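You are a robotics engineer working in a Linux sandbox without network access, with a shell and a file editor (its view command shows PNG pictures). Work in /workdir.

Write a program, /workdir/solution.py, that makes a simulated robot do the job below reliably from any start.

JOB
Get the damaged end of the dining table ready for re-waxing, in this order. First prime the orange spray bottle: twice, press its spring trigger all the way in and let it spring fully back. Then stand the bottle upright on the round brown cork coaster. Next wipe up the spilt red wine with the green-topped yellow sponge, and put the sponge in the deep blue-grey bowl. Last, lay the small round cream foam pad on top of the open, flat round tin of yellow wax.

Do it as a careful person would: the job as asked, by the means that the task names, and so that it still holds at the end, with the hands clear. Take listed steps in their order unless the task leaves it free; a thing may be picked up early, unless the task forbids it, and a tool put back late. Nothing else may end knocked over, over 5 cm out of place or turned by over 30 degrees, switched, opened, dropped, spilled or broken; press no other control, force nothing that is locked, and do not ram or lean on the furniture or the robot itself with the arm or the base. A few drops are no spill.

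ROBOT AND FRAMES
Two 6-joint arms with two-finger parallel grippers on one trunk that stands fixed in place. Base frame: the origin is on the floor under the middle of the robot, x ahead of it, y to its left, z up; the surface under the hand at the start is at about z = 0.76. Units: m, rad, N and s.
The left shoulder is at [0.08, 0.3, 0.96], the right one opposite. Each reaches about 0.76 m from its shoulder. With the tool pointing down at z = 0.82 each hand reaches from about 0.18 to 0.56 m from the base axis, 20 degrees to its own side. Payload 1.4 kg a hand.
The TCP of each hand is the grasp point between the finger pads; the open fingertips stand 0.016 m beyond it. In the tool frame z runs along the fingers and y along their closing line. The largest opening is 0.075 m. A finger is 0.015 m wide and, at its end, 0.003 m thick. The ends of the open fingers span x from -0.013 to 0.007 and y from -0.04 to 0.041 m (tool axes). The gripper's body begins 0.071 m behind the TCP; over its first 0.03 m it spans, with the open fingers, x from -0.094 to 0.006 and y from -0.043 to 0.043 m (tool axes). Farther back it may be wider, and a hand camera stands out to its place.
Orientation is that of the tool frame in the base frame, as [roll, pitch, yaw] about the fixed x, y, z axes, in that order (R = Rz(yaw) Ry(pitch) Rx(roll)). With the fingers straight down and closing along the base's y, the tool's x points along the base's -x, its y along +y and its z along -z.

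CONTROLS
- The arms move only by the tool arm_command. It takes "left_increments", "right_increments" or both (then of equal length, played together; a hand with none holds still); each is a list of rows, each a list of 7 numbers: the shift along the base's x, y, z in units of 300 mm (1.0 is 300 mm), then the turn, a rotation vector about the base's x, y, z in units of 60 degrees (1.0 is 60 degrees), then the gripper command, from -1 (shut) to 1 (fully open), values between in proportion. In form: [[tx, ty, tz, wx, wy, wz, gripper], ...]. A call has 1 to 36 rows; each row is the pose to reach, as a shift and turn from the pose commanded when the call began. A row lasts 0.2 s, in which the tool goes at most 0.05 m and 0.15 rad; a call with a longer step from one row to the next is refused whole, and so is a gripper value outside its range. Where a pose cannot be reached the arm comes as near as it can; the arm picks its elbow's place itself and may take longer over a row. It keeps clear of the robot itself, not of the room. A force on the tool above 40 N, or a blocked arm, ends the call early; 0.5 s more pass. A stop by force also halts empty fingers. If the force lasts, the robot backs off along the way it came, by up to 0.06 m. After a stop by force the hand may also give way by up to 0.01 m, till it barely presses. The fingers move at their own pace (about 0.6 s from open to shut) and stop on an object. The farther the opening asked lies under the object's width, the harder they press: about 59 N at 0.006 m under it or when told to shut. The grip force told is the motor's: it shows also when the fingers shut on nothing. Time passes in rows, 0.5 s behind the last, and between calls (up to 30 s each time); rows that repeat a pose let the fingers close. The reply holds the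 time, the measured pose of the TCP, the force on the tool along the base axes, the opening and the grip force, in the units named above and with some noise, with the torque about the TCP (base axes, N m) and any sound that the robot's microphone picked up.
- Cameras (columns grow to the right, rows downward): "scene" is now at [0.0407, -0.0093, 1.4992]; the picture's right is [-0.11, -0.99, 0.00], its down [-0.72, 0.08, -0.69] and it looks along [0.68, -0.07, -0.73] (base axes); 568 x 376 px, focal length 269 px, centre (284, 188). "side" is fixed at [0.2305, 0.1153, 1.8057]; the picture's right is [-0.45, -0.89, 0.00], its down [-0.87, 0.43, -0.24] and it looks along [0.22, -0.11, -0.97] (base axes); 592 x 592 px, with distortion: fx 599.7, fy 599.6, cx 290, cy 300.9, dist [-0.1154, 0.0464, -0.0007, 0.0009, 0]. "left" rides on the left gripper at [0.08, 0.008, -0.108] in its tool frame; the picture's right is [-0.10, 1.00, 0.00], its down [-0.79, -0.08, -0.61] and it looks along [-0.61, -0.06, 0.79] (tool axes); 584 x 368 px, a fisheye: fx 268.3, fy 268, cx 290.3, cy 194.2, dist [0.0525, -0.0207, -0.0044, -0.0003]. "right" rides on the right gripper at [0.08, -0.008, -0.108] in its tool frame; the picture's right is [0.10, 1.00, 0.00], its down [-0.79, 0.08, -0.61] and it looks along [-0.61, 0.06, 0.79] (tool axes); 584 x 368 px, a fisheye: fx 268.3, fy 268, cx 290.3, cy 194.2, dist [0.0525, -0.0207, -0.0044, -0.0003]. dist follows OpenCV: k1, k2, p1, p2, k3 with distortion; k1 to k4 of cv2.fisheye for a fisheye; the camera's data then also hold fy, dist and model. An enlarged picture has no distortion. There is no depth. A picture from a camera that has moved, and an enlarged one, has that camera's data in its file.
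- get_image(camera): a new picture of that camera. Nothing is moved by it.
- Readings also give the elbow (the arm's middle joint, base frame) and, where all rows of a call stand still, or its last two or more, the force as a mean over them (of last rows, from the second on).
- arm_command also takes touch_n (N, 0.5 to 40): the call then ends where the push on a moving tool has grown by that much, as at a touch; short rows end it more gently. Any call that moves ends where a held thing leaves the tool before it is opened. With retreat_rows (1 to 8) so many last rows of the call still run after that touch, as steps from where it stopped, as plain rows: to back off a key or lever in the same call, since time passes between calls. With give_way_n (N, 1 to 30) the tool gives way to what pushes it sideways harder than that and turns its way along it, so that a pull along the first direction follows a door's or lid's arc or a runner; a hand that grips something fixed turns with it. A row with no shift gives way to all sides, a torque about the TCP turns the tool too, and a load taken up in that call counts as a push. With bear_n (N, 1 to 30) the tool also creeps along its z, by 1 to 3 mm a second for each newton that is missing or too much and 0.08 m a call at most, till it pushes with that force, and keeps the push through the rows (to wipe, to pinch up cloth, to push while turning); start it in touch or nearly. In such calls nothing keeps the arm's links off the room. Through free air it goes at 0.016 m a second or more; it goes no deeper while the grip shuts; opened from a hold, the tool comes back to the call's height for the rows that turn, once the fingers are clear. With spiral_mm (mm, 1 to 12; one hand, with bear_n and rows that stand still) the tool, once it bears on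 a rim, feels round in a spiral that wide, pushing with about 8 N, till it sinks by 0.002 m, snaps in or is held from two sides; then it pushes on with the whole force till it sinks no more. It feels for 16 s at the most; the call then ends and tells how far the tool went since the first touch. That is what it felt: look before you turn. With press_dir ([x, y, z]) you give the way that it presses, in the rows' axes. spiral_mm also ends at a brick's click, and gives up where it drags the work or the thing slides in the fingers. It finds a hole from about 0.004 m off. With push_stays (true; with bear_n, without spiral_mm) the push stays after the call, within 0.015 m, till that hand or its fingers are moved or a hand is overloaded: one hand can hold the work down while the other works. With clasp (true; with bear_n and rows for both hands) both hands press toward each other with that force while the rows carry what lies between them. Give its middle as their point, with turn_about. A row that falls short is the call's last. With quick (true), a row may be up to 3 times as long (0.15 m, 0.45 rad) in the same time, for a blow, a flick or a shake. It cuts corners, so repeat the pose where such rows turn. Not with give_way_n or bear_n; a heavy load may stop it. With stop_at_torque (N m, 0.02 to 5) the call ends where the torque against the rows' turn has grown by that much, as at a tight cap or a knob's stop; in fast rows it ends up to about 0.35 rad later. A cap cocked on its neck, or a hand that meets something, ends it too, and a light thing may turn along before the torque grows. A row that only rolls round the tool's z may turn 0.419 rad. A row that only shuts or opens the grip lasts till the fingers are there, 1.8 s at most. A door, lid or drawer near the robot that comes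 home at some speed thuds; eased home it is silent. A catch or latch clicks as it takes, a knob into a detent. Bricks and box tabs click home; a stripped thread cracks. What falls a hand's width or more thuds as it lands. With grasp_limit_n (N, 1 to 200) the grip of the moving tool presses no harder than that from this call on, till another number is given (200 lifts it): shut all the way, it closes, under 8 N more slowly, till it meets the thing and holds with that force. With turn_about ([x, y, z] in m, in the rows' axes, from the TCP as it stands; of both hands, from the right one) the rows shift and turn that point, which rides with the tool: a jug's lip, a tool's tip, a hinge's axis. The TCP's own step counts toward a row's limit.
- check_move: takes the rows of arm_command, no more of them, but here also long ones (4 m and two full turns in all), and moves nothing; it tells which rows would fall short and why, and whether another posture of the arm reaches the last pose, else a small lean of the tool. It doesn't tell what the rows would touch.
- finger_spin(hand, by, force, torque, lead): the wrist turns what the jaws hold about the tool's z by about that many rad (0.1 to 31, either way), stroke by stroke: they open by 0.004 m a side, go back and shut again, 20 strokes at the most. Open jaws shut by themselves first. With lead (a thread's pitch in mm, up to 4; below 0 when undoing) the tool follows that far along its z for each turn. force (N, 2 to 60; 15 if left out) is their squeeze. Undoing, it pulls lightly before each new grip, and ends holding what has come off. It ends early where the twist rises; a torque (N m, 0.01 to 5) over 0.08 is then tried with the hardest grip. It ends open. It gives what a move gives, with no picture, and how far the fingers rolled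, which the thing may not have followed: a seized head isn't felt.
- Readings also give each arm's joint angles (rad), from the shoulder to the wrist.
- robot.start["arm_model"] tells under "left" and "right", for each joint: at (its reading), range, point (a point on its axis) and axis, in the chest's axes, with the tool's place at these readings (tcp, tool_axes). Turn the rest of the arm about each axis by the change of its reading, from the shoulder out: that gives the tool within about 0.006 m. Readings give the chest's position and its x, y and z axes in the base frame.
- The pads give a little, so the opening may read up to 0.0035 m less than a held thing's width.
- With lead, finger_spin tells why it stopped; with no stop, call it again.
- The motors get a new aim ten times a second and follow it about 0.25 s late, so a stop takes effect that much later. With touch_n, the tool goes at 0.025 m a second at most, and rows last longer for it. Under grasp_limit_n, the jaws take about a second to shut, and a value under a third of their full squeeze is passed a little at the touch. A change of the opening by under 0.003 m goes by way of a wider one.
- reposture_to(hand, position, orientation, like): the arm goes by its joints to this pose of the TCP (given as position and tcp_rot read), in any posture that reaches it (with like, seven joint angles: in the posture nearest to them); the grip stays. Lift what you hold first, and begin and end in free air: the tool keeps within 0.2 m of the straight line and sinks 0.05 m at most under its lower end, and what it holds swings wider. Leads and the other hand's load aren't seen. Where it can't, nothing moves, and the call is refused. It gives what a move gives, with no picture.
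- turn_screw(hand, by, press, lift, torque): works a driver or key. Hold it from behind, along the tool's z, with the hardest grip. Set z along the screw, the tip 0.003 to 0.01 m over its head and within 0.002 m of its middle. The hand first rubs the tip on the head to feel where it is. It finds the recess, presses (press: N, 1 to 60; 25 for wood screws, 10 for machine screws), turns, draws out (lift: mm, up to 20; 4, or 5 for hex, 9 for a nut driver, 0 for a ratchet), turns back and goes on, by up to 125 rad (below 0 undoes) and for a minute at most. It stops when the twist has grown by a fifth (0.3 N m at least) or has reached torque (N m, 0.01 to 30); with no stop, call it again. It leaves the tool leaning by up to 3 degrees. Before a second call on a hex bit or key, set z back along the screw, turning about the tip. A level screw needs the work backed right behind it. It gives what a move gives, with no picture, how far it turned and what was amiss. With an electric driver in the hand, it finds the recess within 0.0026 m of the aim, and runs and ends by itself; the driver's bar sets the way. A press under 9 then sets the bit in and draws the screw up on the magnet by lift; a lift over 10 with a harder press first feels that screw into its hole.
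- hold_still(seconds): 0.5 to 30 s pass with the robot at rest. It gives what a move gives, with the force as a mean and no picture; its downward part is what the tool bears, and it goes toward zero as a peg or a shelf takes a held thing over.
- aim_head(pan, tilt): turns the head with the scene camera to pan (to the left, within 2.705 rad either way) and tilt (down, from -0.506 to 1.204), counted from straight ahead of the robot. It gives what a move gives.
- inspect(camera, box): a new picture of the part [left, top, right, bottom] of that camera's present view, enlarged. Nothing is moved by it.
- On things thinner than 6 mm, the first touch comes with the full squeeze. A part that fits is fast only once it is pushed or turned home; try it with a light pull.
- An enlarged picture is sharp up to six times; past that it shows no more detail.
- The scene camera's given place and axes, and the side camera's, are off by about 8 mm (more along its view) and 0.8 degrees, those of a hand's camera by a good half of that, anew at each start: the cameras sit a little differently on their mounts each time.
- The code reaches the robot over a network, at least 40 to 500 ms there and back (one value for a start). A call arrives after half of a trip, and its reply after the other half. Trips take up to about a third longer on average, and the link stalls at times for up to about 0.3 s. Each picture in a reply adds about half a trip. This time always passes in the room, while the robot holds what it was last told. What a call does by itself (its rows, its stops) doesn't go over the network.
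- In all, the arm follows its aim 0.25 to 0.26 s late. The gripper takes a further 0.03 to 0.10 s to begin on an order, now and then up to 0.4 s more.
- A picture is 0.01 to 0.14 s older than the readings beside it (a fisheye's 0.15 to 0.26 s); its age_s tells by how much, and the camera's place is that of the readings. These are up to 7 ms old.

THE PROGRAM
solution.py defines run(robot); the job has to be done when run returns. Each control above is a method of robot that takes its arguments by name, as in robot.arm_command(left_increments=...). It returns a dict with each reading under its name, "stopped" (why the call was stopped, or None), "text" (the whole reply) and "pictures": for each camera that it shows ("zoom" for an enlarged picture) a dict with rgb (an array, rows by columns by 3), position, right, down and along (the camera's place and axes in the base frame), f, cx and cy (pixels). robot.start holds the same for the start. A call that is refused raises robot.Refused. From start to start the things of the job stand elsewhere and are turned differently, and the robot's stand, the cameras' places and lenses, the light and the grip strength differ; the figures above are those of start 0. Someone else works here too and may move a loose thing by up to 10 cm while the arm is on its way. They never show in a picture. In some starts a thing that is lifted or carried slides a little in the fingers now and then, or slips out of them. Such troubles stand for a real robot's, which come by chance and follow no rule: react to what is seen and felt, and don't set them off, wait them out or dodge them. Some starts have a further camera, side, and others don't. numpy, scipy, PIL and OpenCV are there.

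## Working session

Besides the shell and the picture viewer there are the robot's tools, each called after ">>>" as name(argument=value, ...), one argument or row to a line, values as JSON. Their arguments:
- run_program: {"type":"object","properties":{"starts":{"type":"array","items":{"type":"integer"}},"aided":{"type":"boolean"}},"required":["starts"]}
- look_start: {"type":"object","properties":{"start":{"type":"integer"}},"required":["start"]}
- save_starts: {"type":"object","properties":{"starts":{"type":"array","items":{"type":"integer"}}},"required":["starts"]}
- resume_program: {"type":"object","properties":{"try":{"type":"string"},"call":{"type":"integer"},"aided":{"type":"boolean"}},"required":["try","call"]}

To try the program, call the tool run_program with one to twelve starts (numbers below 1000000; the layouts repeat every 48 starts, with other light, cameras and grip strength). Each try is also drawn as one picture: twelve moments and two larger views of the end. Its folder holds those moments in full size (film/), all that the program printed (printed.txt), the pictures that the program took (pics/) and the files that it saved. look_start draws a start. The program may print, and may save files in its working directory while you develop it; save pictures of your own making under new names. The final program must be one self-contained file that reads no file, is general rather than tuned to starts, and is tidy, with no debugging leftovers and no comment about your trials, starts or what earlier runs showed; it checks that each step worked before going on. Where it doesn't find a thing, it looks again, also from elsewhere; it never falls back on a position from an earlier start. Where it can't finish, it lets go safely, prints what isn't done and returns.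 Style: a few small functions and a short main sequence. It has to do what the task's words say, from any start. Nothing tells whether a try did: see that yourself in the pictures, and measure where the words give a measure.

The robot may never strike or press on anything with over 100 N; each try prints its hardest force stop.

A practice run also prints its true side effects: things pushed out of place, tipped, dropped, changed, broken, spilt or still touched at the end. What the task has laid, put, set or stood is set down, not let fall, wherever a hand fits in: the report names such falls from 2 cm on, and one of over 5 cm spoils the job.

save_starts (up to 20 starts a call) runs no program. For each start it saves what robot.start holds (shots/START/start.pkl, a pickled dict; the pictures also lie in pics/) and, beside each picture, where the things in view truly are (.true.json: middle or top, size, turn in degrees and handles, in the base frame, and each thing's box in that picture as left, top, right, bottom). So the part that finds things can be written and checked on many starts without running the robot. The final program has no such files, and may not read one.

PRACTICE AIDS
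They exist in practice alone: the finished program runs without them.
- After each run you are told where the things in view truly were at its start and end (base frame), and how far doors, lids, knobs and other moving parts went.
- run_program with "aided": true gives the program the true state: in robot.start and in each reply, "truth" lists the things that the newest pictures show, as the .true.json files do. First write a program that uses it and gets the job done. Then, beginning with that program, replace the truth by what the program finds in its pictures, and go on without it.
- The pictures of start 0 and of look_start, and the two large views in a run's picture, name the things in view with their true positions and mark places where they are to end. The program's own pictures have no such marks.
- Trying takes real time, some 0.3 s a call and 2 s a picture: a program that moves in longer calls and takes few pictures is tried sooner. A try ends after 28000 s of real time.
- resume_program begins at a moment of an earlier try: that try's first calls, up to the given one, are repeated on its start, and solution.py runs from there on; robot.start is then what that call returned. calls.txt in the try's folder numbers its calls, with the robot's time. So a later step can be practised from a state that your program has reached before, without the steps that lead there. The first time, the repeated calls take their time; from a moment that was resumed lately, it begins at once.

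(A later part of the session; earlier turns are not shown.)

View /workdir/dev/m.png

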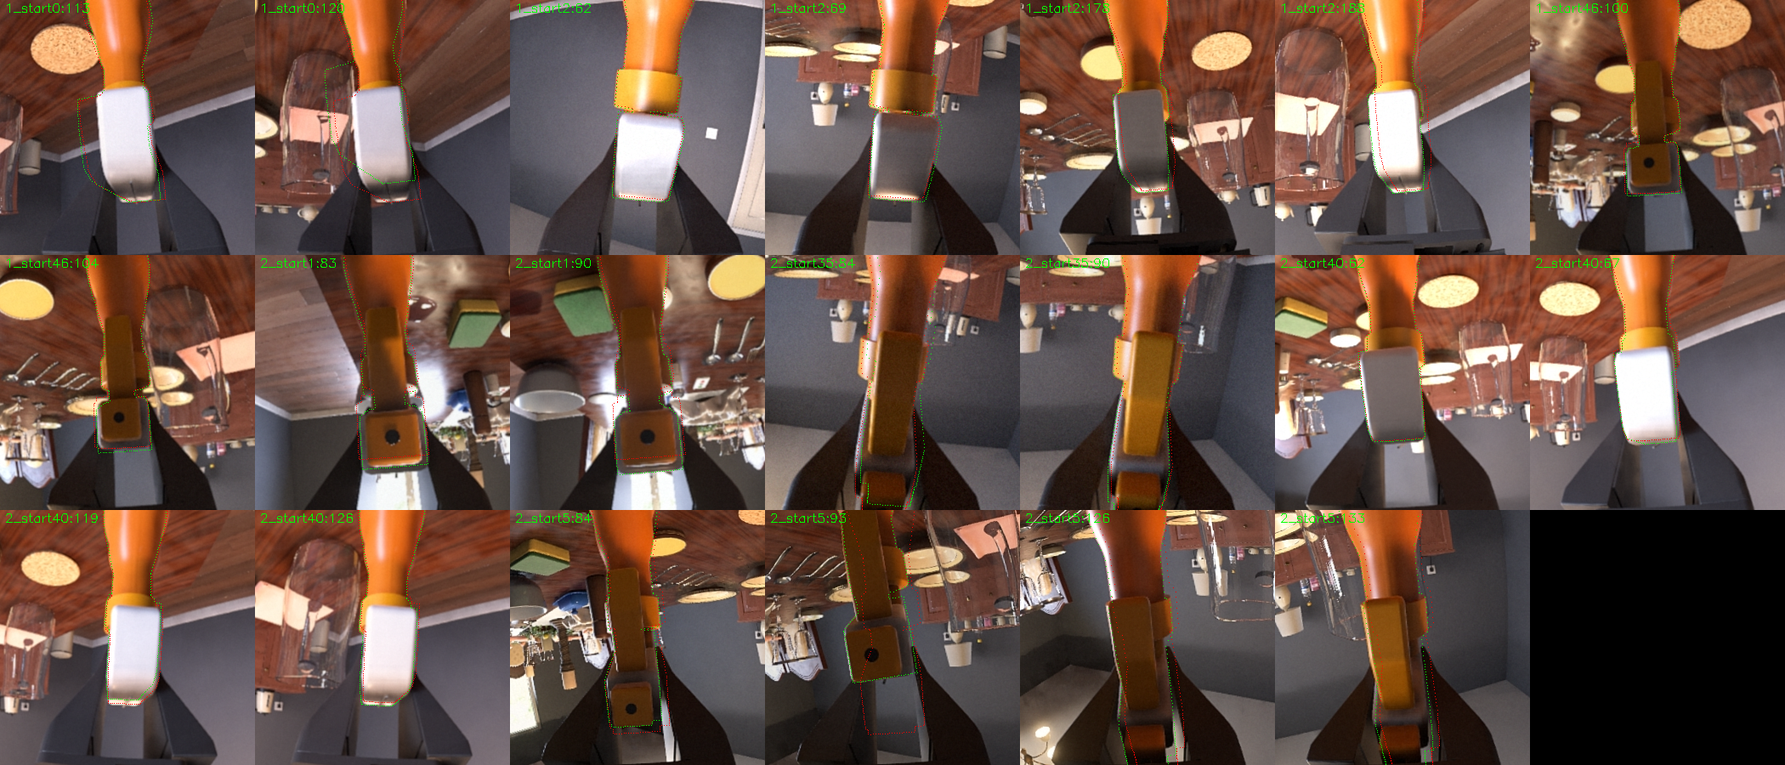

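```bash
cd /workdir/dev; wc -l src/*; cat src/a_geom.py src/b0_shapes.py src/b_arm.py
```

```text
   57 src/a_geom.py
   59 src/b0_shapes.py
  143 src/b_arm.py
   68 src/c_view.py
   61 src/d_calib.py
   72 src/e_fit.py
   55 src/f_spot.py
  169 src/g_scene.py
  119 src/h_plan.py
  134 src/i_handle.py
  142 src/j_steps.py
 1079 total
"""Ready the table's end for waxing: prime and park the spray bottle, wipe up the wine, lay the pad on the wax."""
import contextlib
import copy
import itertools

import cv2
import numpy as np
from scipy import ndimage
from scipy.optimize import least_squares
from scipy.spatial import cKDTree
from scipy.spatial.transform import Rotation

TABLE = 0.76
OPEN = 0.075


class Trouble(Exception):
    """A step did not work out; it may be tried again."""


# ---------------------------------------------------------------- poses (4 x 4 matrices, or stacks of them)

def pose(place=(0, 0, 0), axes=np.eye(3)):
    T = np.zeros(np.broadcast_shapes(np.shape(place)[:-1], np.shape(axes)[:-2]) + (4, 4))
    T[..., :3, :3], T[..., :3, 3], T[..., 3, 3] = axes, place, 1
    return T


def shift(x=0.0, y=0.0, z=0.0):
    return pose(np.stack(np.broadcast_arrays(x, y, z), -1))


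def turn(axis, angle):
    return pose(axes=Rotation.from_rotvec(np.multiply.outer(angle, np.eye(3)["xyz".index(axis)])).as_matrix())


def nudge(six):
    return pose(six[:3], cv2.Rodrigues(np.array(six[3:], float))[0])


def carry(T, points):
    return np.asarray(points) @ T[:3, :3].T + T[:3, 3]


def between(A, B):
    """Shift and rotation vector, in base axes, that lead from pose A to pose B."""
    spin = Rotation.from_matrix(B[..., :3, :3] @ np.swapaxes(A[..., :3, :3], -1, -2))
    return B[..., :3, 3] - A[..., :3, 3], spin.as_rotvec()


def length(vectors):
    return np.linalg.norm(vectors, axis=-1)


inverse = np.linalg.inv


# ---------------------------------------------------------------- the things: coloured convex parts, origin at the foot

def rings(*levels):
    """Points on level rings (z, radius) or ovals (z, half length, half width)."""
    a = np.arange(36) * np.pi / 18
    return np.vstack([np.c_[radii[0] * np.cos(a), radii[-1] * np.sin(a), 0 * a + z] for z, *radii in levels]) / 1000


def slab(half_width, *profile):
    return np.array([(x, y, z) for x, z in profile for y in (-half_width, half_width)]) / 1000


FINGER_FACE = [("any", [(0, 16), (1.3, 16), (2, 14.5), (6.2, -12), (0.5, -14)]),
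               ("any", [(0.5, -10), (6.2, -12), (22, -50), (2.5, -50)]), ("", [(0, -48), (26, -48), (26, -61), (0, -61)])]


def fingers(gap):
    """The faces that the fingers turn to the hand's camera."""
    return [(colour, np.array([(6.5, side * (500 * gap + y), z) for y, z in face]) / 1000)
            for colour, face in FINGER_FACE for side in (1, -1)]


def hand_bodies(gap):
    """Convex bodies that cover the fingers and their rail."""
    finger = np.array([(x, 500 * gap + y, z) for z, far, thick in ((17, -6, 3), (-54, -66, 24), (-66, -80, 24))
                       for x in (7, far) for y in (-0.5, thick)]) / 1000
    return finger, finger * (1, -1, 1), slab(max(45, 500 * gap + 24), (7, -59), (7, -100), (-94, -59), (-94, -100))


CORNERS = np.array([(x, y, 0) for x in (-1, 1) for y in (-1, 1)])
PIVOT = shift(0.035, 0, 0.203)
TRIGGER = [("orange", slab(6, (31, 201), (39, 201), (46, 178), (38.5, 176))),
           ("orange", slab(6, (38.5, 179), (46, 179), (44.5, 158), (39, 158)))]
SHAPES = {
    "bottle": [("orange", rings((0, 38, 23), (4, 41, 26), (78, 41, 26), (92, 36.5, 24), (136, 14, 14))),
               ("orange", rings((130, 13.3), (165, 13.3))), ("orange", rings((162, 16), (180, 16))),
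               ("orange", slab(8, (42, 207), (57, 207), (57, 222), (42, 222))),
               ("white", slab(12, (43, 205), (43, 225), (-24, 220), (-32, 215), (-38, 196), (-17, 191), (12, 194))),
               ("white", slab(12, (-38, 197), (-40, 183), (-33, 180), (-15, 193)))] + TRIGGER,
    "sponge": [("green", np.vstack([rings((24, 7), (30, 7), (32, 5)) + c * (0.04, 0.025, 0) for c in CORNERS]))],
    "tin": [("wax", rings((21, 43)))],
    "coaster": [("cork", rings((6, 49.5)))],
    "pad": [("cream", rings((0, 28.5), (3, 32.5), (21, 32.5), (24, 28.5)))],
    "bowl": [("grey", rings((0, 36), (12, 50), (25, 62), (40, 71), (60, 75.5), (85, 80)))],
}
LOAD_BALLS = {"bottle": np.array([(x, 0, z, 27) for x in (-15, 15) for z in (20, 65)] + [(0, 0, 120, 25), (30, 0, 200, 27), (-15, 0, 200, 27)]) / 1000,
              "sponge": np.array([(x, y, 16, 17) for x in (-31, 0, 31) for y in (-16, 16)]) / 1000,
              "pad": np.c_[rings((12, 21))[::6], [0.013] * 6]}
WEIGHTS = {"bottle": 4.2, "sponge": 0.2, "pad": 0.1}
HOMES = {"bottle": ("coaster", 0.006), "sponge": ("bowl", 0.021), "pad": ("tin", 0.021)}
BLOBS = {"bottle": ("orange", 0.08, 0.042), "sponge": ("green", 0.03, 0.036), "tin": ("wax", 0.021, 0.043),
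         "coaster": ("cork", 0.006, 0.05), "pad": ("cream", 0.022, 0.03), "bowl": ("grey", 0.07, 0.078),
         "spill": ("not wood", 0, 0.028)}
COLOURS = {"orange": ((10, 185, 45), (26, 255, 255)), "green": ((30, 35, 25), (90, 255, 255)),
           "wax": ((16, 45, 140), (36, 215, 255)), "cork": ((10, 45, 110), (32, 185, 255)),
           "white": ((0, 0, 90), (180, 105, 255)), "grey": ((0, 0, 45), (180, 90, 245)),
           "cream": ((0, 0, 110), (180, 150, 255)), "not wood": ((14, 0, 0), (160, 255, 255)), "any": ((0, 0, 0), (180, 255, 255))}


# ---------------------------------------------------------------- the arm

UPPER_ARM, FOREARM, WRIST, ELBOW_KINK = 0.264, 0.2523, 0.0739, 0.24
TOOL = np.array([0.044, 0, 0.1665])
JOINT_LOW = np.array([-2.3, -1.45, 0.40, -1.51, -1.42, -2.0])
JOINT_HIGH = np.array([2.3, 2.0, 2.9, 1.51, 1.42, 2.0])
STIFFNESS = np.array([80, 80, 80, 10, 10, 10])
REST = np.array([0, -0.8, 1.95, -0.2, 0, 0])
FINGER_BALLS = np.array([(0, -1, 11, 5), (1, 0, -2, 5), (-13, 0, -2, 5), (0, 4, -20, 6), (-15, 4, -20, 6), (-30, 4, -20, 6),
                         (-3, 9, -38, 9), (-22, 9, -38, 9), (-43, 7, -38, 9), (-5, 12, -55, 12), (-25, 12, -57, 12),
                         (-45, 12, -59, 12), (-68, 10, -62, 12)]) / 1000
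HAND_BALLS = np.array([(x, y, -82, 17) for x in (-8, -44, -80) for y in (-28, 0, 28)] + [
    (-44, 0, -115, 36), (-44, 0, -160, 40), (15, 0, -124, 12), (40, 0, -124, 12), (65, 0, -124, 12)]) / 1000
LINK_BALLS = [np.array([(x, 0, z, radius) for x, z, radius in link]) / 1000 for link in (
    [(-35, 0, 40)], [(0, 135, 40), (0, 200, 40), (0, 264, 45)],
    [(-22, 50, 55), (-17, 100, 50), (-12, 140, 45), (-8, 180, 41), (-4, 215, 38), (0, 252, 40)])]


def frames(base, q):
    """Frames of upper arm, forearm, wrist and tool for rows of joint angles."""
    q = np.atleast_2d(q)
    upper = pose(base) @ turn("z", q[:, 0]) @ shift(x=0.02) @ turn("y", q[:, 1])
    fore = upper @ shift(z=UPPER_ARM) @ turn("y", q[:, 2] - ELBOW_KINK)
    wrist = fore @ shift(z=FOREARM) @ turn("y", q[:, 3] + ELBOW_KINK) @ shift(z=WRIST)
    return upper, fore, wrist, wrist @ turn("x", q[:, 4]) @ turn("z", q[:, 5]) @ pose(TOOL)


def joints(base, tools):
    tools = np.reshape(tools, (-1, 4, 4))
    x, y, z = (tools[:, :3, 3] - tools[:, :3, :3] @ TOOL - base).T
    yaw = np.arctan2(y, x)
    R = turn("z", -yaw) @ tools
    pitch = np.arctan2(R[:, 0, 2], R[:, 2, 2]) % (2 * np.pi)
    out, up = np.hypot(x, y) - 0.02 - WRIST * np.sin(pitch), z - WRIST * np.cos(pitch)
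    bend = np.arccos(np.clip((out ** 2 + up ** 2 - UPPER_ARM ** 2 - FOREARM ** 2) / (2 * UPPER_ARM * FOREARM), -1, 1))
    lean = np.arctan2(out, up) - np.arctan2(FOREARM * np.sin(bend), UPPER_ARM + FOREARM * np.cos(bend))
    return np.stack([yaw, lean, bend + ELBOW_KINK, pitch - lean - bend - ELBOW_KINK,
                     -np.arcsin(np.clip(R[:, 1, 2], -1, 1)), np.arctan2(R[:, 1, 0], R[:, 1, 1])], 1)


def joint_room(q):
    return np.minimum(q - JOINT_LOW, JOINT_HIGH - q).min(-1)


def within_limits(q):
    """The nearest posture that the joints allow."""
    short = np.maximum(JOINT_LOW[2] - q[..., 2:3], 0)
    return np.clip(q + short * np.array([0, -0.49, 1, -0.51, 0, 0]), JOINT_LOW, JOINT_HIGH)


def place_balls(poses, balls):
    centres = np.einsum("nij,kj->nki", poses[:, :3, :3], balls[:, :3]) + poses[:, None, :3, 3]
    return np.concatenate([centres, np.broadcast_to(balls[:, 3:], centres.shape[:2] + (1,))], -1)


def eased(count):
    """Fractions of a way that start and end gently."""
    t = np.arange(1, count + 1)[:, None] / count
    return t * t * (3 - 2 * t)


def straight(corners, step):
    """Poses along straight lines from corner to corner, without the first."""
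    legs = []
    for start, goal in zip(corners, corners[1:]):
        move, spin = between(start, goal)
        steps = max(length(move) / step, length(spin) / min(0.14, 6 * step))
        part = eased(1 if steps < 1 else int(1.5 * steps) + 1)
        legs.append(pose(start[:3, 3] + part * move, Rotation.from_rotvec(part * spin).as_matrix() @ start[:3, :3]))
    return np.concatenate(legs)


class Arm:
    def __init__(self, robot, side):
        self.robot, self.side = robot, side
        self.base = np.array([0.06, 0.3 if side == "left" else -0.3, 0.96])
        self.note(robot.start)
        self.aim, self.opening, self.heard = self.tool, self.gap, ""
        self.mount, self.bias = np.eye(4), np.eye(4)
        self.held = self.grip = None

    def note(self, reply):
        read = lambda key: reply[f"{self.side}_{key}"]
        self.tool = pose(read("position"), Rotation.from_euler("xyz", read("tcp_rot")).as_matrix())
        self.q = joints(self.base, self.tool)[0]
        self.gap, self.squeeze = read("finger_gap"), read("grasp_force")

    def balls(self, q):
        """Balls (x, y, z, radius) that cover the arm, fingertips first, for each row of joint angles."""
        upper, fore, wrist, tool = frames(self.base, q)
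        finger = FINGER_BALLS + [0, self.gap / 2, 0, 0]
        camera = [0.091, 0.03 * self.base[1], -0.122, 0.016]
        hand = np.vstack([np.hstack([finger, finger * [1, -1, 1, 1]]).reshape(-1, 4), HAND_BALLS, camera])
        parts = zip((tool, wrist, upper, fore), (hand, *LINK_BALLS))
        return np.concatenate([place_balls(*part) for part in parts], 1)

    def load(self, q):
        """Balls that cover the held thing, for each row of joint angles."""
        return place_balls(frames(self.base, q)[3] @ inverse(self.grip), LOAD_BALLS[self.held])

    def play(self, poses, **options):
        """Go through the poses, or as near to them as the joints allow."""
        poses = straight([self.aim, *frames(self.base, within_limits(joints(self.base, poses)))[3]], 0.045)
        for first in range(0, len(poses), 36):
            part = poses[first:first + 36]
            move, spin = between(self.aim, part)
            rows = np.c_[move / 0.3, spin / (np.pi / 3), np.full(len(part), np.clip(2 * self.opening / OPEN - 1, -1, 1))]
            reply = self.robot.arm_command(**{f"{self.side}_increments": rows.tolist()}, **options)
            self.note(reply)
            self.aim, self.heard = self.tool if reply["stopped"] else part[-1], self.heard + reply["text"]
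            if reply["stopped"]:
                raise Trouble(f"the {self.side} arm was stopped: {reply['stopped']}")

    def line(self, goal, step=0.02, **options):
        self.play(straight([self.aim, goal], step), **options)

    def bearing(self, poses):
        """The aims at which the soft joints hold the tool, with its load, in these poses."""
        q = within_limits(joints(self.base, poses))
        height = lambda q: (frames(self.base, q)[3] @ inverse(self.grip) @ [0, 0, 0.07, 1])[:, 2]
        levers = np.stack([height(q + change) - height(q) for change in 0.01 * np.eye(6)], 1) / 0.01
        return frames(self.base, q + WEIGHTS[self.held] * levers / STIFFNESS)[3]

    def settle(self, goal, within=0.0015, step=0.015):
        """The soft joints stop short, so the aim is corrected until the readings meet the goal."""
        for gain in (1, 0.8, 0.8, 0.7, 0.6, 0.6):
            move, spin = between(self.tool, goal)
            if length(move) < within and length(spin) < 0.03:
                break
            spin = spin if gain == 1 else spin * (length(spin) > 0.03)
            self.line(pose(self.aim[:3, 3] + gain * move, Rotation.from_rotvec(spin).as_matrix() @ self.aim[:3, :3]), step)

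    def jaws(self, opening, force=200):
        """Open or shut the fingers and wait until they stand still."""
        self.opening = opening
        for _ in range(6):
            before = self.gap
            with contextlib.suppress(Trouble):
                self.play([self.aim] * 2, grasp_limit_n=force)
            if min(abs(self.gap - before), abs(self.gap - opening) / 3) < 0.0006:
                break
```

```bash
cd /workdir/dev; cat src/h_plan.py src/i_handle.py
```

```text
# ---------------------------------------------------------------- planning

def obstacles(scene, arm, ignore=()):
    """A search tree of columns under all that stands on the table, with the robot's plate, pole and other arm."""
    tops = [scene.clutter]
    for name in set(scene.places) - {*ignore, arm.held}:
        for _, points in SHAPES[name]:
            inner = points if name == "bowl" else (points[::2, None] + points[1::2]).reshape(-1, 3) / 2
            tops.append(carry(scene.places[name], np.vstack([points, inner])))
    thin = lambda points: np.unique(np.round(points / 0.006), axis=0) * 0.006
    columns = (thin(np.vstack(tops)) - np.outer(np.arange(0, 0.3, 0.012), [0, 0, 1])[:, None]).reshape(-1, 3)
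    plate = np.mgrid[-0.08:0.161:0.015, -0.42:0.421:0.015, 0.893:0.9].reshape(3, -1).T
    other = next(each for each in scene.arms if each is not arm)
    balls = np.vstack([other.balls(other.q)[0], [*other.base, 0.05], [(-0.045, 0, z, 0.04) for z in np.arange(0.9, 1.5, 0.05)]])
    return cKDTree(np.vstack([thin(columns[columns[:, 2] > TABLE]), plate, skin(balls)]))


def clearance(tree, arm, q):
    """The least distance from the arm and its load to the obstacles, and from the arm to the table, per posture."""
    balls = arm.balls(q)
    above = (balls[:, 12:, 2] - balls[:, 12:, 3]).min(1) - TABLE
    if arm.held:
        balls = np.concatenate([balls, arm.load(q)], 1)
    apart = np.minimum(tree.query(balls[..., :3], distance_upper_bound=0.12)[0], 0.12) - balls[..., 3]
    return np.minimum(apart.min(1), 1.5 * above)


def awkwardness(tree, arm, tools):
    """A cost for each tool pose, which grows near obstacles and joint limits and is infinite past them."""
    q = joints(arm.base, tools)
    room, cost = joint_room(q), np.full(len(q), np.inf)
    if (room > 0).any():
        apart = clearance(tree, arm, q[room > 0])
        cost[room > 0] = np.where(apart > -0.02, 5 * np.maximum(1 - apart / 0.04, 0) ** 3, np.inf)
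    return (cost + np.maximum(1 - room / 0.25, 0) ** 2).reshape(np.shape(tools)[:-2])


def joint_path(corners):
    return np.concatenate([a + (b - a) * eased(int(length((b - a) * [1.5, 1.5, 1.2, 1, 1, 1]) / 0.09) + 1) for a, b in zip(corners, corners[1:])])


def travel(scene, arm, goal):
    """Move the empty hand to the joint angles, arching as high over the table as it must."""
    tree = obstacles(scene, arm)
    start = within_limits(joints(arm.base, arm.aim)[0])
    over = lambda q: [q, *within_limits(joints(arm.base, shift(z=np.array([0.08, 0.18, 0.3])) @ frames(arm.base, q)[3])),
                      within_limits(q - [0, 0.6, 0, 0, 0, 0])]
    paths = [joint_path([start, a, b, goal]) for a in over(start) for b in over(goal)]
    costs = [len(path) + 60 * (np.maximum(1 - clearance(tree, arm, path) / 0.06, 0) ** 3).sum() for path in paths]
    dbg("travel", np.argmin(costs), clearance(tree, arm, paths[np.argmin(costs)]).min())
    arm.play(frames(arm.base, paths[np.argmin(costs)])[3])


def lean(heading, tilt, side=0):
    """Tool axes that point along a heading, tilted up from straight down and leant to the side (degrees)."""
    return turn("z", np.radians(heading)) @ turn("x", np.radians(side)) @ turn("y", np.radians(180 - tilt))


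def options(rows):
    """Columns of rows: (tool pose in the thing's frame, that pose once the jaws have squared the thing, cost)."""
    return tuple(map(np.array, zip(*rows)))


def pinch(heading, tilt, camera_up):
    """The fingers reach past collar and trigger from the side, with their upper edge just under the spray head."""
    axes = lean(0, tilt) @ turn("z", np.pi * camera_up)
    corner, slope = (0.0065, 90 - tilt) if camera_up else (-0.005, 130 - tilt)
    height = 0.178 - 0.031 * np.tan(np.radians(slope))
    tool = shift(x=0.0165) @ turn("z", np.radians(heading)) @ shift(0.019, 0, height) @ axes @ shift(-corner, 0, -0.016)
    return tool, tool, max(0, slope - 35) ** 2 / 150


TIP = shift(z=-0.016)
PINCHES = options(pinch(heading, tilt, up) for heading in (90, -90)
                  for up, tilts in ((False, (80, 85, 90, 95)), (True, (45, 52, 60, 70, 80))) for tilt in tilts)
GRIPS = {
    "bottle": options((shift(z=0.207) @ lean(heading + skew, tilt), shift(z=0.207) @ lean(heading, tilt), abs(tilt - 40) / 100 + (skew / 14) ** 2)
                      for heading in (0, 180) for tilt in range(-10, 91, 10) for skew in range(-24, 25, 12)),
    "sponge": options((shift(z=0.009 + abs(side) / 3000) @ lean(heading, tilt, side) @ TIP, shift(z=0.009) @ lean(heading, tilt) @ TIP,
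                       (side / 14) ** 2 + (tilt / 60) ** 2)
                      for heading in (0, 180) for tilt in range(-20, 50, 10) for side in range(-24, 25, 8)),
    "pad": options((tool, tool, (tilt / 60) ** 2 + (short / 8) ** 2) for heading in range(0, 360, 6)
                   for tilt, short, height in ((10, 0, 6), (25, 0, 6), (37, 0, 6), (45, 0, 7), (49, 0, 8), (52, 5, 10), (55, 10, 12), (55, 17, 12))
                   for tool in [turn("z", np.radians(heading)) @ shift((tilt / 10 - short) / 1000, 0, height / 1000) @ lean(0, tilt) @ TIP]),
}
STAND_OFF = shift(z=-0.05)


def resting(place, headings=24, slack=False):
    """Poses in which a thing may come to rest at a place, and their costs. With slack it may lie a little short and aslant."""
    spins = turn("z", np.arange(headings) * 2 * np.pi / headings)
    rows = [(pose(place) @ spin, 0) for spin in spins]
    for y in (0.3, -0.3) if slack else ():
        outward = turn("z", np.arctan2(place[1] - y, place[0] - 0.06))
        rows += [(pose(place) @ outward @ shift(-short, 0, 0.003) @ turn("y", -0.12) @ spin, 0.5 + (short / 0.008) ** 2)
                 for short in (0, 0.007, 0.014) for spin in spins]
    return options(rows)


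def grip_costs(scene, arm, name, places, grips, goals):
    """Cost of each grip (columns) on the thing at each place (rows), with that of bringing it to each of the goals."""
    tree = obstacles(scene, arm, [name, "coaster"] + ["tin"] * (name == "pad"))
    tools, squared, cost = grips
    for poses, extra in goals:
        cost = cost + (awkwardness(tree, arm, poses[:, None] @ squared) + extra[:, None]).min(0)
    tools, tree = places[:, None] @ tools, tree if places[0, 2, 3] > TABLE + 0.01 else obstacles(scene, arm, [name])
    return cost + awkwardness(tree, arm, tools) + 0.5 * awkwardness(tree, arm, tools @ STAND_OFF)


def free_places(scene, arm, name):
    """Poses on the bare table among the things of the job."""
    known = np.array([place[:3, 3] for place in scene.places.values()])
    points = np.vstack([np.linspace(a, b, 9) for a, b in itertools.product(known, known)])
    points = np.vstack([scene.places[name][:3, 3], points[np.unique(np.round(points[:, :2] / 0.04), axis=0, return_index=True)[1]]])
    points = np.array([(*point[:2], TABLE) for point in points if scene.on_table(point, 0.06)])
    room = np.minimum(obstacles(scene, arm, [name]).query(points)[0], cKDTree(scene.spill).query(points)[0] + 0.01)
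    return np.concatenate([resting(point, 1 if name == "pad" else 12)[0] for point in points[room >= min(0.075, room.max())]])


# ---------------------------------------------------------------- handling

DETOUR = 2.5
HOVER = {"bottle": 0.016, "sponge": 0.115, "pad": 0.025}
SQUEEZED = {"bottle": 0.0, "sponge": 0.04, "pad": 0.04}


def reach_for(scene, name, grips, goals=(), may_move=True):
    """Bring an open hand round a thing. Where no hand could do the work from there, the thing is first set down elsewhere."""
    costs = lambda places, *work: np.array([grip_costs(scene, arm, name, places, *work) for arm in scene.arms])
    place = find(scene, name)
    direct = costs(place[None], grips, goals)[:, 0]
    dbg("direct", direct.min(1))
    if may_move and direct.min() > DETOUR:
        places = free_places(scene, scene.arms[0], name)
        moving = (costs(place[None], GRIPS[name], ()) + costs(places, (GRIPS[name][1], None, 0), ())).min((0, 2))
        move, spin = between(place, places)
        total = moving + costs(places, grips, goals).min((0, 2)) + 2 * length(move) + 0.2 * length(spin) * (name != "pad")
        dbg("relay", total.min(), places[total.argmin()][:3, 3])
        if total.min() + DETOUR < direct.min():
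            goal = resting(places[total.argmin(), :3, 3]) if name == "pad" else options([(places[total.argmin()], 0)])
            arm = pick_up(scene, name, [goal], may_move=False)
            set_down(scene, arm, bring(scene, arm, goal))
            return reach_for(scene, name, grips, goals, may_move=False)
    if direct.min() == np.inf:
        raise Trouble(f"no hand reaches the {name} and where it must go")
    which, k = np.unravel_index(direct.argmin(), direct.shape)
    arm, grip = scene.arms[which], grips[0][k]
    dbg("grip", name, arm.side, k, joints(arm.base, place @ grip))
    travel(scene, arm, joints(arm.base, place @ grip @ STAND_OFF)[0])
    close_in(scene, arm, name, grip)
    arm.grip, arm.bias = grips[1][k], pose(between(place @ grip, scene.places[name] @ grip)[0])
    return arm


def close_in(scene, arm, name, grip):
    """Take the open fingers round the thing, guided by the hand's camera."""
    for distance, within in ((0.05, 0.006), (0.035, 0.002)):
        arm.settle(scene.places[name] @ grip @ shift(z=-distance), within)
        seen = track(scene, arm, name, scene.places[name], grip[:3, 3])
        if seen is None:
            raise Trouble(f"the {name} is no longer where it was seen")
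        scene.places[name] = seen
    arm.settle(scene.places[name] @ grip, 0.002, 0.008)


def holds(arm):
    return 0.018 < arm.gap < 0.033 if arm.held == "bottle" else arm.squeeze > 0.7


def check_hold(arm):
    if not holds(arm):
        raise Trouble(f"the {arm.held} is not held well")


def pick_up(scene, name, goals, may_move=True):
    arm = reach_for(scene, name, GRIPS[name], goals, may_move)
    arm.jaws(SQUEEZED[name])
    arm.held, lifted = name, shift(z=0.02) @ arm.tool
    check_hold(arm)
    peek(scene, arm)
    arm.line(arm.bearing(lifted)[0], 0.01)
    arm.settle(lifted, 0.008, 0.01)
    check_hold(arm)
    return arm


def bring(scene, arm, goal, hover=0.016):
    """Carry the held thing, level and as low as is safe, to just over one of the goal's poses; returns the tool's pose for that one."""
    tree = obstacles(scene, arm, ["coaster"])
    tools = goal[0] @ arm.grip
    ends = awkwardness(obstacles(scene, arm, ["coaster"] + ["tin"] * (arm.held == "pad")), arm, tools)
    ends += goal[1] + 0.3 * length(between(arm.tool, tools)[1])
    routes = []
    for k, rise in itertools.product(np.argsort(ends)[:5], (0, 0.02, 0.04, 0.07, 0.11, 0.16, 0.26)):
        z = max(arm.tool[2, 3], tools[k, 2, 3] + hover) + rise
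        corners = [arm.tool, shift(z=z - arm.tool[2, 3]) @ arm.tool, shift(z=z - tools[k, 2, 3]) @ tools[k], shift(z=hover) @ tools[k]]
        q = joints(arm.base, straight(corners, 0.015))
        tight = np.maximum(1 - clearance(tree, arm, within_limits(q)) / 0.045, 0)
        routes.append((ends[k] + 15 * rise + 2 * (tight ** 3).sum() - 10 * np.minimum(joint_room(q), 0).sum(), corners, tools[k]))
    cost, corners, tool = min(routes, key=lambda route: route[0])
    dbg("bring", cost, corners[1][2, 3], joints(arm.base, tool), arm.bias[:3, 3])
    if cost == np.inf:
        raise Trouble(f"the {arm.held} cannot be brought to its place with this grip")
    for corner in [corners[1], *(arm.bias @ corners[2:])]:
        if abs(corner - arm.tool).max() > 0.01:
            arm.play(arm.bearing(straight([arm.tool, corner], 0.012 if arm.held == "bottle" else 0.02)))
            check_hold(arm)
    return arm.bias @ tool


def step_aside(scene, arm, point):
    """Carry the held thing out of the head's line of sight to the point."""
    over = np.r_[point[:2], (arm.tool @ inverse(arm.grip))[2, 3]]
    poses = np.concatenate([resting(over + offset, 12)[0] for offset in rings((10, 130), (10, 200), (100, 200))[::3]])
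    sight = cKDTree(np.linspace(point, HEAD, 80))
    hiding = np.maximum(0.06 - clearance(sight, arm, within_limits(joints(arm.base, poses @ arm.grip))), 0)
    bring(scene, arm, (poses, 200 * hiding + 5 * length(poses[:, :3, 3] - over)), 0)


def set_down(scene, arm, tool):
    """Lower the held thing until the arm no longer bears it, let go and withdraw."""
    arm.settle(shift(z=0.012) @ tool, 0.004, 0.01)
    check_hold(arm)
    peek(scene, arm)
    if arm.held == "bottle":
        arm.play(straight([arm.aim, arm.bearing(tool)[0], tool], 0.006))
    else:
        arm.line(shift(z=0.003 + tool[2, 3] - arm.tool[2, 3]) @ arm.aim, 0.005)
    withdraw(scene, arm)


def withdraw(scene, arm):
    if arm.held:
        scene.places[arm.held], arm.held = inverse(arm.bias) @ arm.tool @ inverse(arm.grip), None
    arm.jaws(OPEN)
    arm.line(arm.aim @ STAND_OFF, 0.012)
    travel(scene, arm, REST)


def let_go(scene):
    """Set down whatever is still held on the nearest bare spot, and raise the arms."""
    for arm in scene.arms:
        with contextlib.suppress(Trouble):
            if arm.held and holds(arm):
                places = free_places(scene, arm, arm.held)[:, None] @ resting(np.zeros(3), 24 if arm.held == "pad" else 1)[0]
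                places = places.reshape(-1, 4, 4)
                set_down(scene, arm, bring(scene, arm, (places, 10 * length(between(arm.tool, places)[0]))))
        for _ in range(3):
            with contextlib.suppress(Trouble):
                if length(arm.q - REST) > 0.6:
                    withdraw(scene, arm)
```

```bash
cd /workdir/dev; cat src/j_steps.py src/g_scene.py
```

```text
# ---------------------------------------------------------------- the job

def prime_bottle(scene):
    """Pinch trigger and collar together twice, opening fully after each click."""
    if scene.presses < 2:
        arm = reach_for(scene, "bottle", PINCHES)
        while scene.presses < 2:
            press(scene, arm)
        withdraw(scene, arm)


def press(scene, arm):
    arm.heard = ""
    arm.jaws(0, 26)
    pressed = "click" in arm.heard
    dbg("press", arm.gap, arm.squeeze, pressed)
    peek(scene, arm)
    scene.presses += pressed
    arm.jaws(OPEN)
    if not pressed:
        raise Trouble("the trigger did not go all the way in")


def home(scene, name):
    """The poses in which the thing may end on its support, and their costs."""
    support, height = HOMES[name]
    poses, costs = resting(np.r_[scene.places[support][:2, 3], TABLE + height], slack=name == "pad")
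    return poses, costs + ([hindrance(scene, place) for place in poses] if name == "bottle" else 0)


def hindrance(scene, place):
    """How awkward it is to reach the pad, the tin and the spill with the bottle standing so."""
    trial = copy.copy(scene)
    trial.places, trial.clutter = {"bottle": place}, scene.clutter[:0]
    spots = [shift(z=0.021 * (name == "tin")) @ scene.places[name] for name in ("pad", "tin") if name in scene.places]
    tools, _, cost = GRIPS["pad"]
    return sum(min(15, *((awkwardness(obstacles(trial, arm), arm, spot @ tools) + cost).min() for arm in scene.arms)) for spot in spots)


def at_home(scene, name, within):
    off = length((find(scene, name) - find(scene, HOMES[name][0]))[:2, 3])
    dbg("at home", name, off)
    return off < within


def put_home(scene, name, within):
    """Set the thing down on or in its support, unless it is there already."""
    arm = next((arm for arm in scene.arms if arm.held == name), None)
    if not arm and at_home(scene, name, within):
        return
    arm = arm or pick_up(scene, name, [home(scene, name)])
    set_down(scene, arm, hover_home(scene, arm))
    if not at_home(scene, name, within):
        raise Trouble(f"the {name} did not come to rest in the middle of the {HOMES[name][0]}")


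def hover_home(scene, arm):
    """Hold the thing over its support, following that if it has been moved; returns the tool's pose for setting it down."""
    support = HOMES[arm.held][0]
    for _ in range(3):
        tool = bring(scene, arm, home(scene, arm.held), HOVER[arm.held])
        expected = arm.bias @ scene.places[support]
        seen = expected if support == "coaster" else track(scene, arm, support, expected, np.array([0, 0, BLOBS[support][1]]))
        if seen is not None:
            tool = pose(between(expected, seen)[0] * (1, 1, 0.5)) @ tool
            arm.settle(shift(z=HOVER[arm.held]) @ tool, 0.008)
            return tool
        step_aside(scene, arm, expected[:3, 3])
        find(scene, support)
    raise Trouble(f"the {support} is not where it was seen")


def scrub(scene, arm, wine, depth):
    """Press the sponge on the table and draw it to and fro over the wine, keeping off the things around."""
    middle = (wine.min(0) + wine.max(0)) / 2
    tool = bring(scene, arm, resting(middle))
    axes = (tool @ inverse(arm.grip))[:3, :3]
    half = np.maximum(abs((wine - middle) @ axes).max(0), 0.03) + 0.005
    zigzag = [pose(axes @ (half * (x, y * (-1) ** lane, 0))) for lane, x in enumerate(np.linspace(-1, 1, 5)) for y in (-1, 1)]
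    grid = level_grid((0, 0), 0.1, 0.005, 0).reshape(-1, 3)
    q = joints(arm.base, pose(grid) @ inverse(arm.bias) @ tool)
    room = np.minimum(clearance(obstacles(scene, arm), arm, within_limits(q)), joint_room(q))
    free = grid[room >= min(0.012, room.max())]
    way = free[cKDTree(free).query(straight([pose(), *zigzag, pose()], 0.015)[:, :3, 3])[1]]
    dbg("scrub", middle, half, way.min(0), way.max(0))
    arm.play(straight([arm.aim, *(pose(way - (0, 0, depth)) @ tool)], 0.02))
    peek(scene, arm)
    arm.line(shift(z=0.03 + depth) @ arm.aim)
    check_hold(arm)


def wine_left(scene, arm):
    """Take the sponge aside and look at the wiped place."""
    middle = scene.spill.mean(0)
    step_aside(scene, arm, middle)
    view = scene.hide_things(scene.close_up(scene.look_toward(middle), middle, 0.13), "spill")
    wine = wine_in(view, middle)
    dbg("wine left", len(wine), sample(view.open, view.pixels(scene.spill[None])).mean())
    return wine[cKDTree(scene.spill).query(wine)[0] < 0.02]


def wipe_spill(scene):
    wine = scene.spill
    find(scene, "bowl")
    arm = pick_up(scene, "sponge", [resting(wine.mean(0)), home(scene, "sponge")])
    for depth, drops in ((0.008, 25), (0.012, 25), (0.016, 60), (0.02, 150)):
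        scrub(scene, arm, wine, depth)
        wine = wine_left(scene, arm)
        if len(wine) < drops:
            return
    raise Trouble("some wine is left")


STEPS = {
    "look the table over": survey,
    "prime the bottle": prime_bottle,
    "stand the bottle on the coaster": lambda scene: put_home(scene, "bottle", 0.018),
    "find the spill": lambda scene: find(scene, "spill"),
    "wipe up the wine": wipe_spill,
    "put the sponge in the bowl": lambda scene: put_home(scene, "sponge", 0.04),
    "lay the pad on the tin": lambda scene: put_home(scene, "pad", 0.02),
}


def achieve(scene, step):
    for _ in range(5):
        try:
            STEPS[step](scene)
            return True
        except (Trouble, scene.robot.Refused) as trouble:
            print(f"Trying to {step}: {trouble}")
            dbg("TROUBLE", trouble)
            let_go(scene)
    return False


def run(robot):
    scene = Scene(robot)
    left = list(itertools.dropwhile(lambda step: achieve(scene, step), STEPS))
    print("Not done: " + "; ".join(left) if left else "The job is done.")


# ---------------------------------------------------------------- looking

HEAD = (0.04, 0, 1.5)
OVERLOOK = [-0.35, 1.55, 1.45, 0, 0]
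PLATE = CORNERS * (0.12, 0.42, 0) + (0.04, 0, 0.893)


class Scene:
    """The robot, what it has seen of the table, and how far the job has got."""

    def __init__(self, robot):
        self.robot = robot
        self.arms = [Arm(robot, "left"), Arm(robot, "right")]
        self.middle = carry(turn("z", robot.start["head pan, tilt"][0]), [0.6, 0, TABLE])
        self.mount = np.eye(4)
        self.table, self.places, self.clutter, self.spill = None, {}, np.zeros((0, 3)), np.zeros((0, 3))
        self.presses = 0

    def view(self, camera, box=None):
        """A new picture, with the robot's own body marked as unseen."""
        mount = next((arm.mount for arm in self.arms if arm.side == camera), self.mount)
        reply = self.robot.inspect(camera=camera, box=box) if box else self.robot.get_image(camera=camera)
        view = View(reply["pictures"]["zoom" if box else camera], mount)
        view.camera = camera
        if camera == "scene":
            view.hide(PLATE)
        for arm in self.arms:
            for body in hand_bodies(arm.gap):
                view.hide(carry(arm.tool, body), 3)
            if arm.side != camera:
                view.hide_balls(arm.balls(arm.q)[0] + [0, 0, 0, 0.006])
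            if arm.held:
                view.hide(skin(arm.load(arm.q)[0] + [0, 0, 0, 0.005]))
        return view

    def look_toward(self, point, aside=0.0, tilt=None):
        x, y, z = np.subtract(point, (-0.045, 0, 1.5))
        tilt = tilt or min(np.arctan2(-z, np.hypot(x, y) - 0.08), 1.2)
        self.robot.aim_head(pan=float(np.clip(np.arctan2(y, x) + aside, -2.7, 2.7)), tilt=float(tilt))
        return self.view("scene")

    def close_up(self, wide, point, radius):
        pixels, size = wide.pixels(point + radius * BALL), np.array(wide.rgb.shape[1::-1])
        return self.view(wide.camera, np.r_[np.clip(pixels.min(0), 0, size - 30), np.clip(pixels.max(0), 30, size)].tolist())

    def hide_things(self, view, name):
        """Mark what other things may hide of the named one."""
        for other in set(HOMES) & set(self.places) - {name, *(arm.held for arm in self.arms)} if name != "bottle" else ():
            for _, points in SHAPES[other]:
                view.hide(carry(self.places[other], points), 1 + int(view.focal[0] / 250))
        return view

    def on_table(self, point, margin=0.03):
        return cv2.pointPolygonTest(self.table, point[:2].tolist(), True) > margin

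    def level(self, name, point):
        """The height of what a thing seen at this point stands on."""
        support, height = HOMES.get(name, (None, 0))
        return TABLE + height * (support in self.places and length(point[:2] - self.places[support][:2, 3]) < 0.055)

    def keep(self, name, place):
        """Note where a thing is; its own relief no longer counts as clutter."""
        self.places[name] = place
        own = np.vstack([points for _, points in SHAPES[name]])
        off = self.clutter - place[:3, 3]
        self.clutter = self.clutter[(length(off[:, :2]) > length(own[:, :2]).max() + 0.025) | (off[:, 2] > own[:, 2].max() + 0.04)]
        return place


def calibrate_hand(scene, arm):
    """Correct the hand camera's given pose by where it sees the fingers."""
    for swing in (0, 0.5, -0.5):
        arm.play(frames(arm.base, REST + [0, 0, 0, 0, swing, 0])[3][[0, 0, 0]])
        view = View(scene.robot.get_image(camera=arm.side)["pictures"][arm.side])
        guesses = pose(np.outer(np.linspace(-0.02, 0.02, 9), view.pose[:3, 2])) @ arm.tool
        seen, match, _ = fit(view, fingers(arm.gap), guesses, [0.008] * 3 + [0.012] * 3, 0.018)
        dbg("fingers", arm.side, (inverse(arm.tool) @ seen)[:3, 3], match)
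        if match > 0.6:
            arm.mount = inverse(view.pose) @ arm.tool @ inverse(seen) @ view.pose
            return


def survey(scene):
    """Raise the arms out of sight, calibrate the cameras and map the table."""
    for arm in scene.arms:
        arm.jaws(0.025, 10)
        arm.line(shift(z=max(0, TABLE + 0.29 - arm.aim[2, 3])) @ arm.aim)
        arm.play(frames(arm.base, joint_path([arm.q, REST]))[3])
        arm.jaws(OPEN)
        calibrate_hand(scene, arm)
    wide = scene.look_toward(scene.middle)
    likely = [point for name in SHAPES for point in spot(wide, name, scene.middle, 0.7)[:1]]
    scene.middle = np.r_[np.median(likely + [scene.middle], 0)[:2], TABLE]
    views = [scene.look_toward(scene.middle, aside, tilt)
             for aside, tilt in ((0.8, 0.85), (0.45, 0.6), (0.3, 1.2), (-0.3, 1.2), (-0.45, 0.6), (-0.8, 0.85))]
    scene.mount = calibrate_head(views, scene.middle)
    for view in views:
        view.pose = view.given @ scene.mount
    scene.table, scene.clutter = measure_relief(views, 1.15 * scene.middle)
    keep("relief", scene.clutter)
    keep("table", scene.table)
    keep("mounts", [scene.mount] + [arm.mount for arm in scene.arms])
    wide = scene.look_toward(scene.middle)
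    for name in SHAPES:
        search(scene, wide, name, scene.middle, 0.7)
    search_spill(scene, wide)


def search(scene, wide, name, middle, half):
    """Enlarge the likely places of a wide picture; returns the thing's pose where its outline matches, else None."""
    best, found = 0.5, None
    turns = turn("z", {"bottle": np.arange(18) * np.pi / 9, "sponge": np.arange(12) * np.pi / 12}.get(name, [0]))
    loose = 1 if wide.camera == "scene" else 8
    spread = [0.03, 0.03, 0.002 * loose, 0.005 * loose, 0.005 * loose, 0.4 if len(turns) > 1 else 0.001]
    last = [carry(scene.places[name], [0, 0, BLOBS[name][1]])] if name in scene.places else []
    for point in filter(scene.on_table, last + spot(scene.hide_things(wide, name), name, middle, half)):
        view = scene.hide_things(scene.close_up(wide, point, 0.16 if name == "bottle" else BLOBS[name][2] + 0.06), name)
        place, match, seen = fit(view, SHAPES[name], shift(*point[:2], scene.level(name, point)) @ turns, spread, 0.04)
        dbg("search", name, point, place[:3, 3], match, seen)
        if match > best and seen > 0.2:
            best, found = match, place
        if best > 0.65:
            break
    return found if found is None else scene.keep(name, found)


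def search_spill(scene, wide):
    """Enlarge the likely places of a wide picture until one shows a puddle of wine; tells whether one did."""
    screened = cKDTree(on_level(pose(wide.pose[:3, 3]), scene.clutter - wide.pose[:3, 3]))
    for point in filter(scene.on_table, spot(scene.hide_things(wide, "spill"), "spill", scene.middle, 0.5)):
        wine = wine_in(scene.hide_things(scene.close_up(wide, point, 0.13), "spill"), point)
        wine = wine[length(wine - point) < 0.06]
        dbg("spill", point, len(wine))
        if len(wine) > 1000 and screened.query(point)[0] > 0.02:
            scene.spill = wine
            return True
    return False


def find(scene, name):
    """Where the thing is now. If it is not seen at once, look again: with the head turned, then from each hand."""
    middle = scene.places[name][:3, 3] if name in scene.places else scene.middle
    shows = lambda wide, half: search_spill(scene, wide) if name == "spill" else search(scene, wide, name, middle, half) is not None
    found = any(shows(scene.look_toward(middle, aside), half) for aside, half in ((0, 0.35), (0.5, 0.7), (-0.5, 0.7)))
    for arm in sorted(scene.arms, key=lambda arm: not arm.held):
        if not found and arm.held:
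            found = shows(scene.view(arm.side), 0.35)
        elif not found:
            travel(scene, arm, np.r_[np.arctan2(*(middle - arm.base)[1::-1]), OVERLOOK])
            found = shows(scene.view(arm.side), 0.5)
            travel(scene, arm, REST)
    if not found:
        raise Trouble(f"the {name} was not found")
    return scene.places.get(name)


def track(scene, arm, name, place, point):
    """The thing's pose as the hand's camera sees it, set upright about one of its points."""
    arm.play([arm.aim])
    view = scene.view(arm.side)
    spread = [0.015, 0.015, 0.006, 0.04, 0.04, 0.04 if name in ("bottle", "sponge") else 0.001]
    seen, match, share = fit(view, SHAPES[name], [place], spread, 0.025)
    dbg("track", name, between(place, seen), carry(seen, point) - carry(place, point), match, share)
    keep("track", (name, arm.side, place, seen, view.open))
    if match < 0.3:
        return None
    return pose(carry(seen, point)) @ turn("z", np.arctan2(seen[1, 0], seen[0, 0])) @ pose(-point)
```

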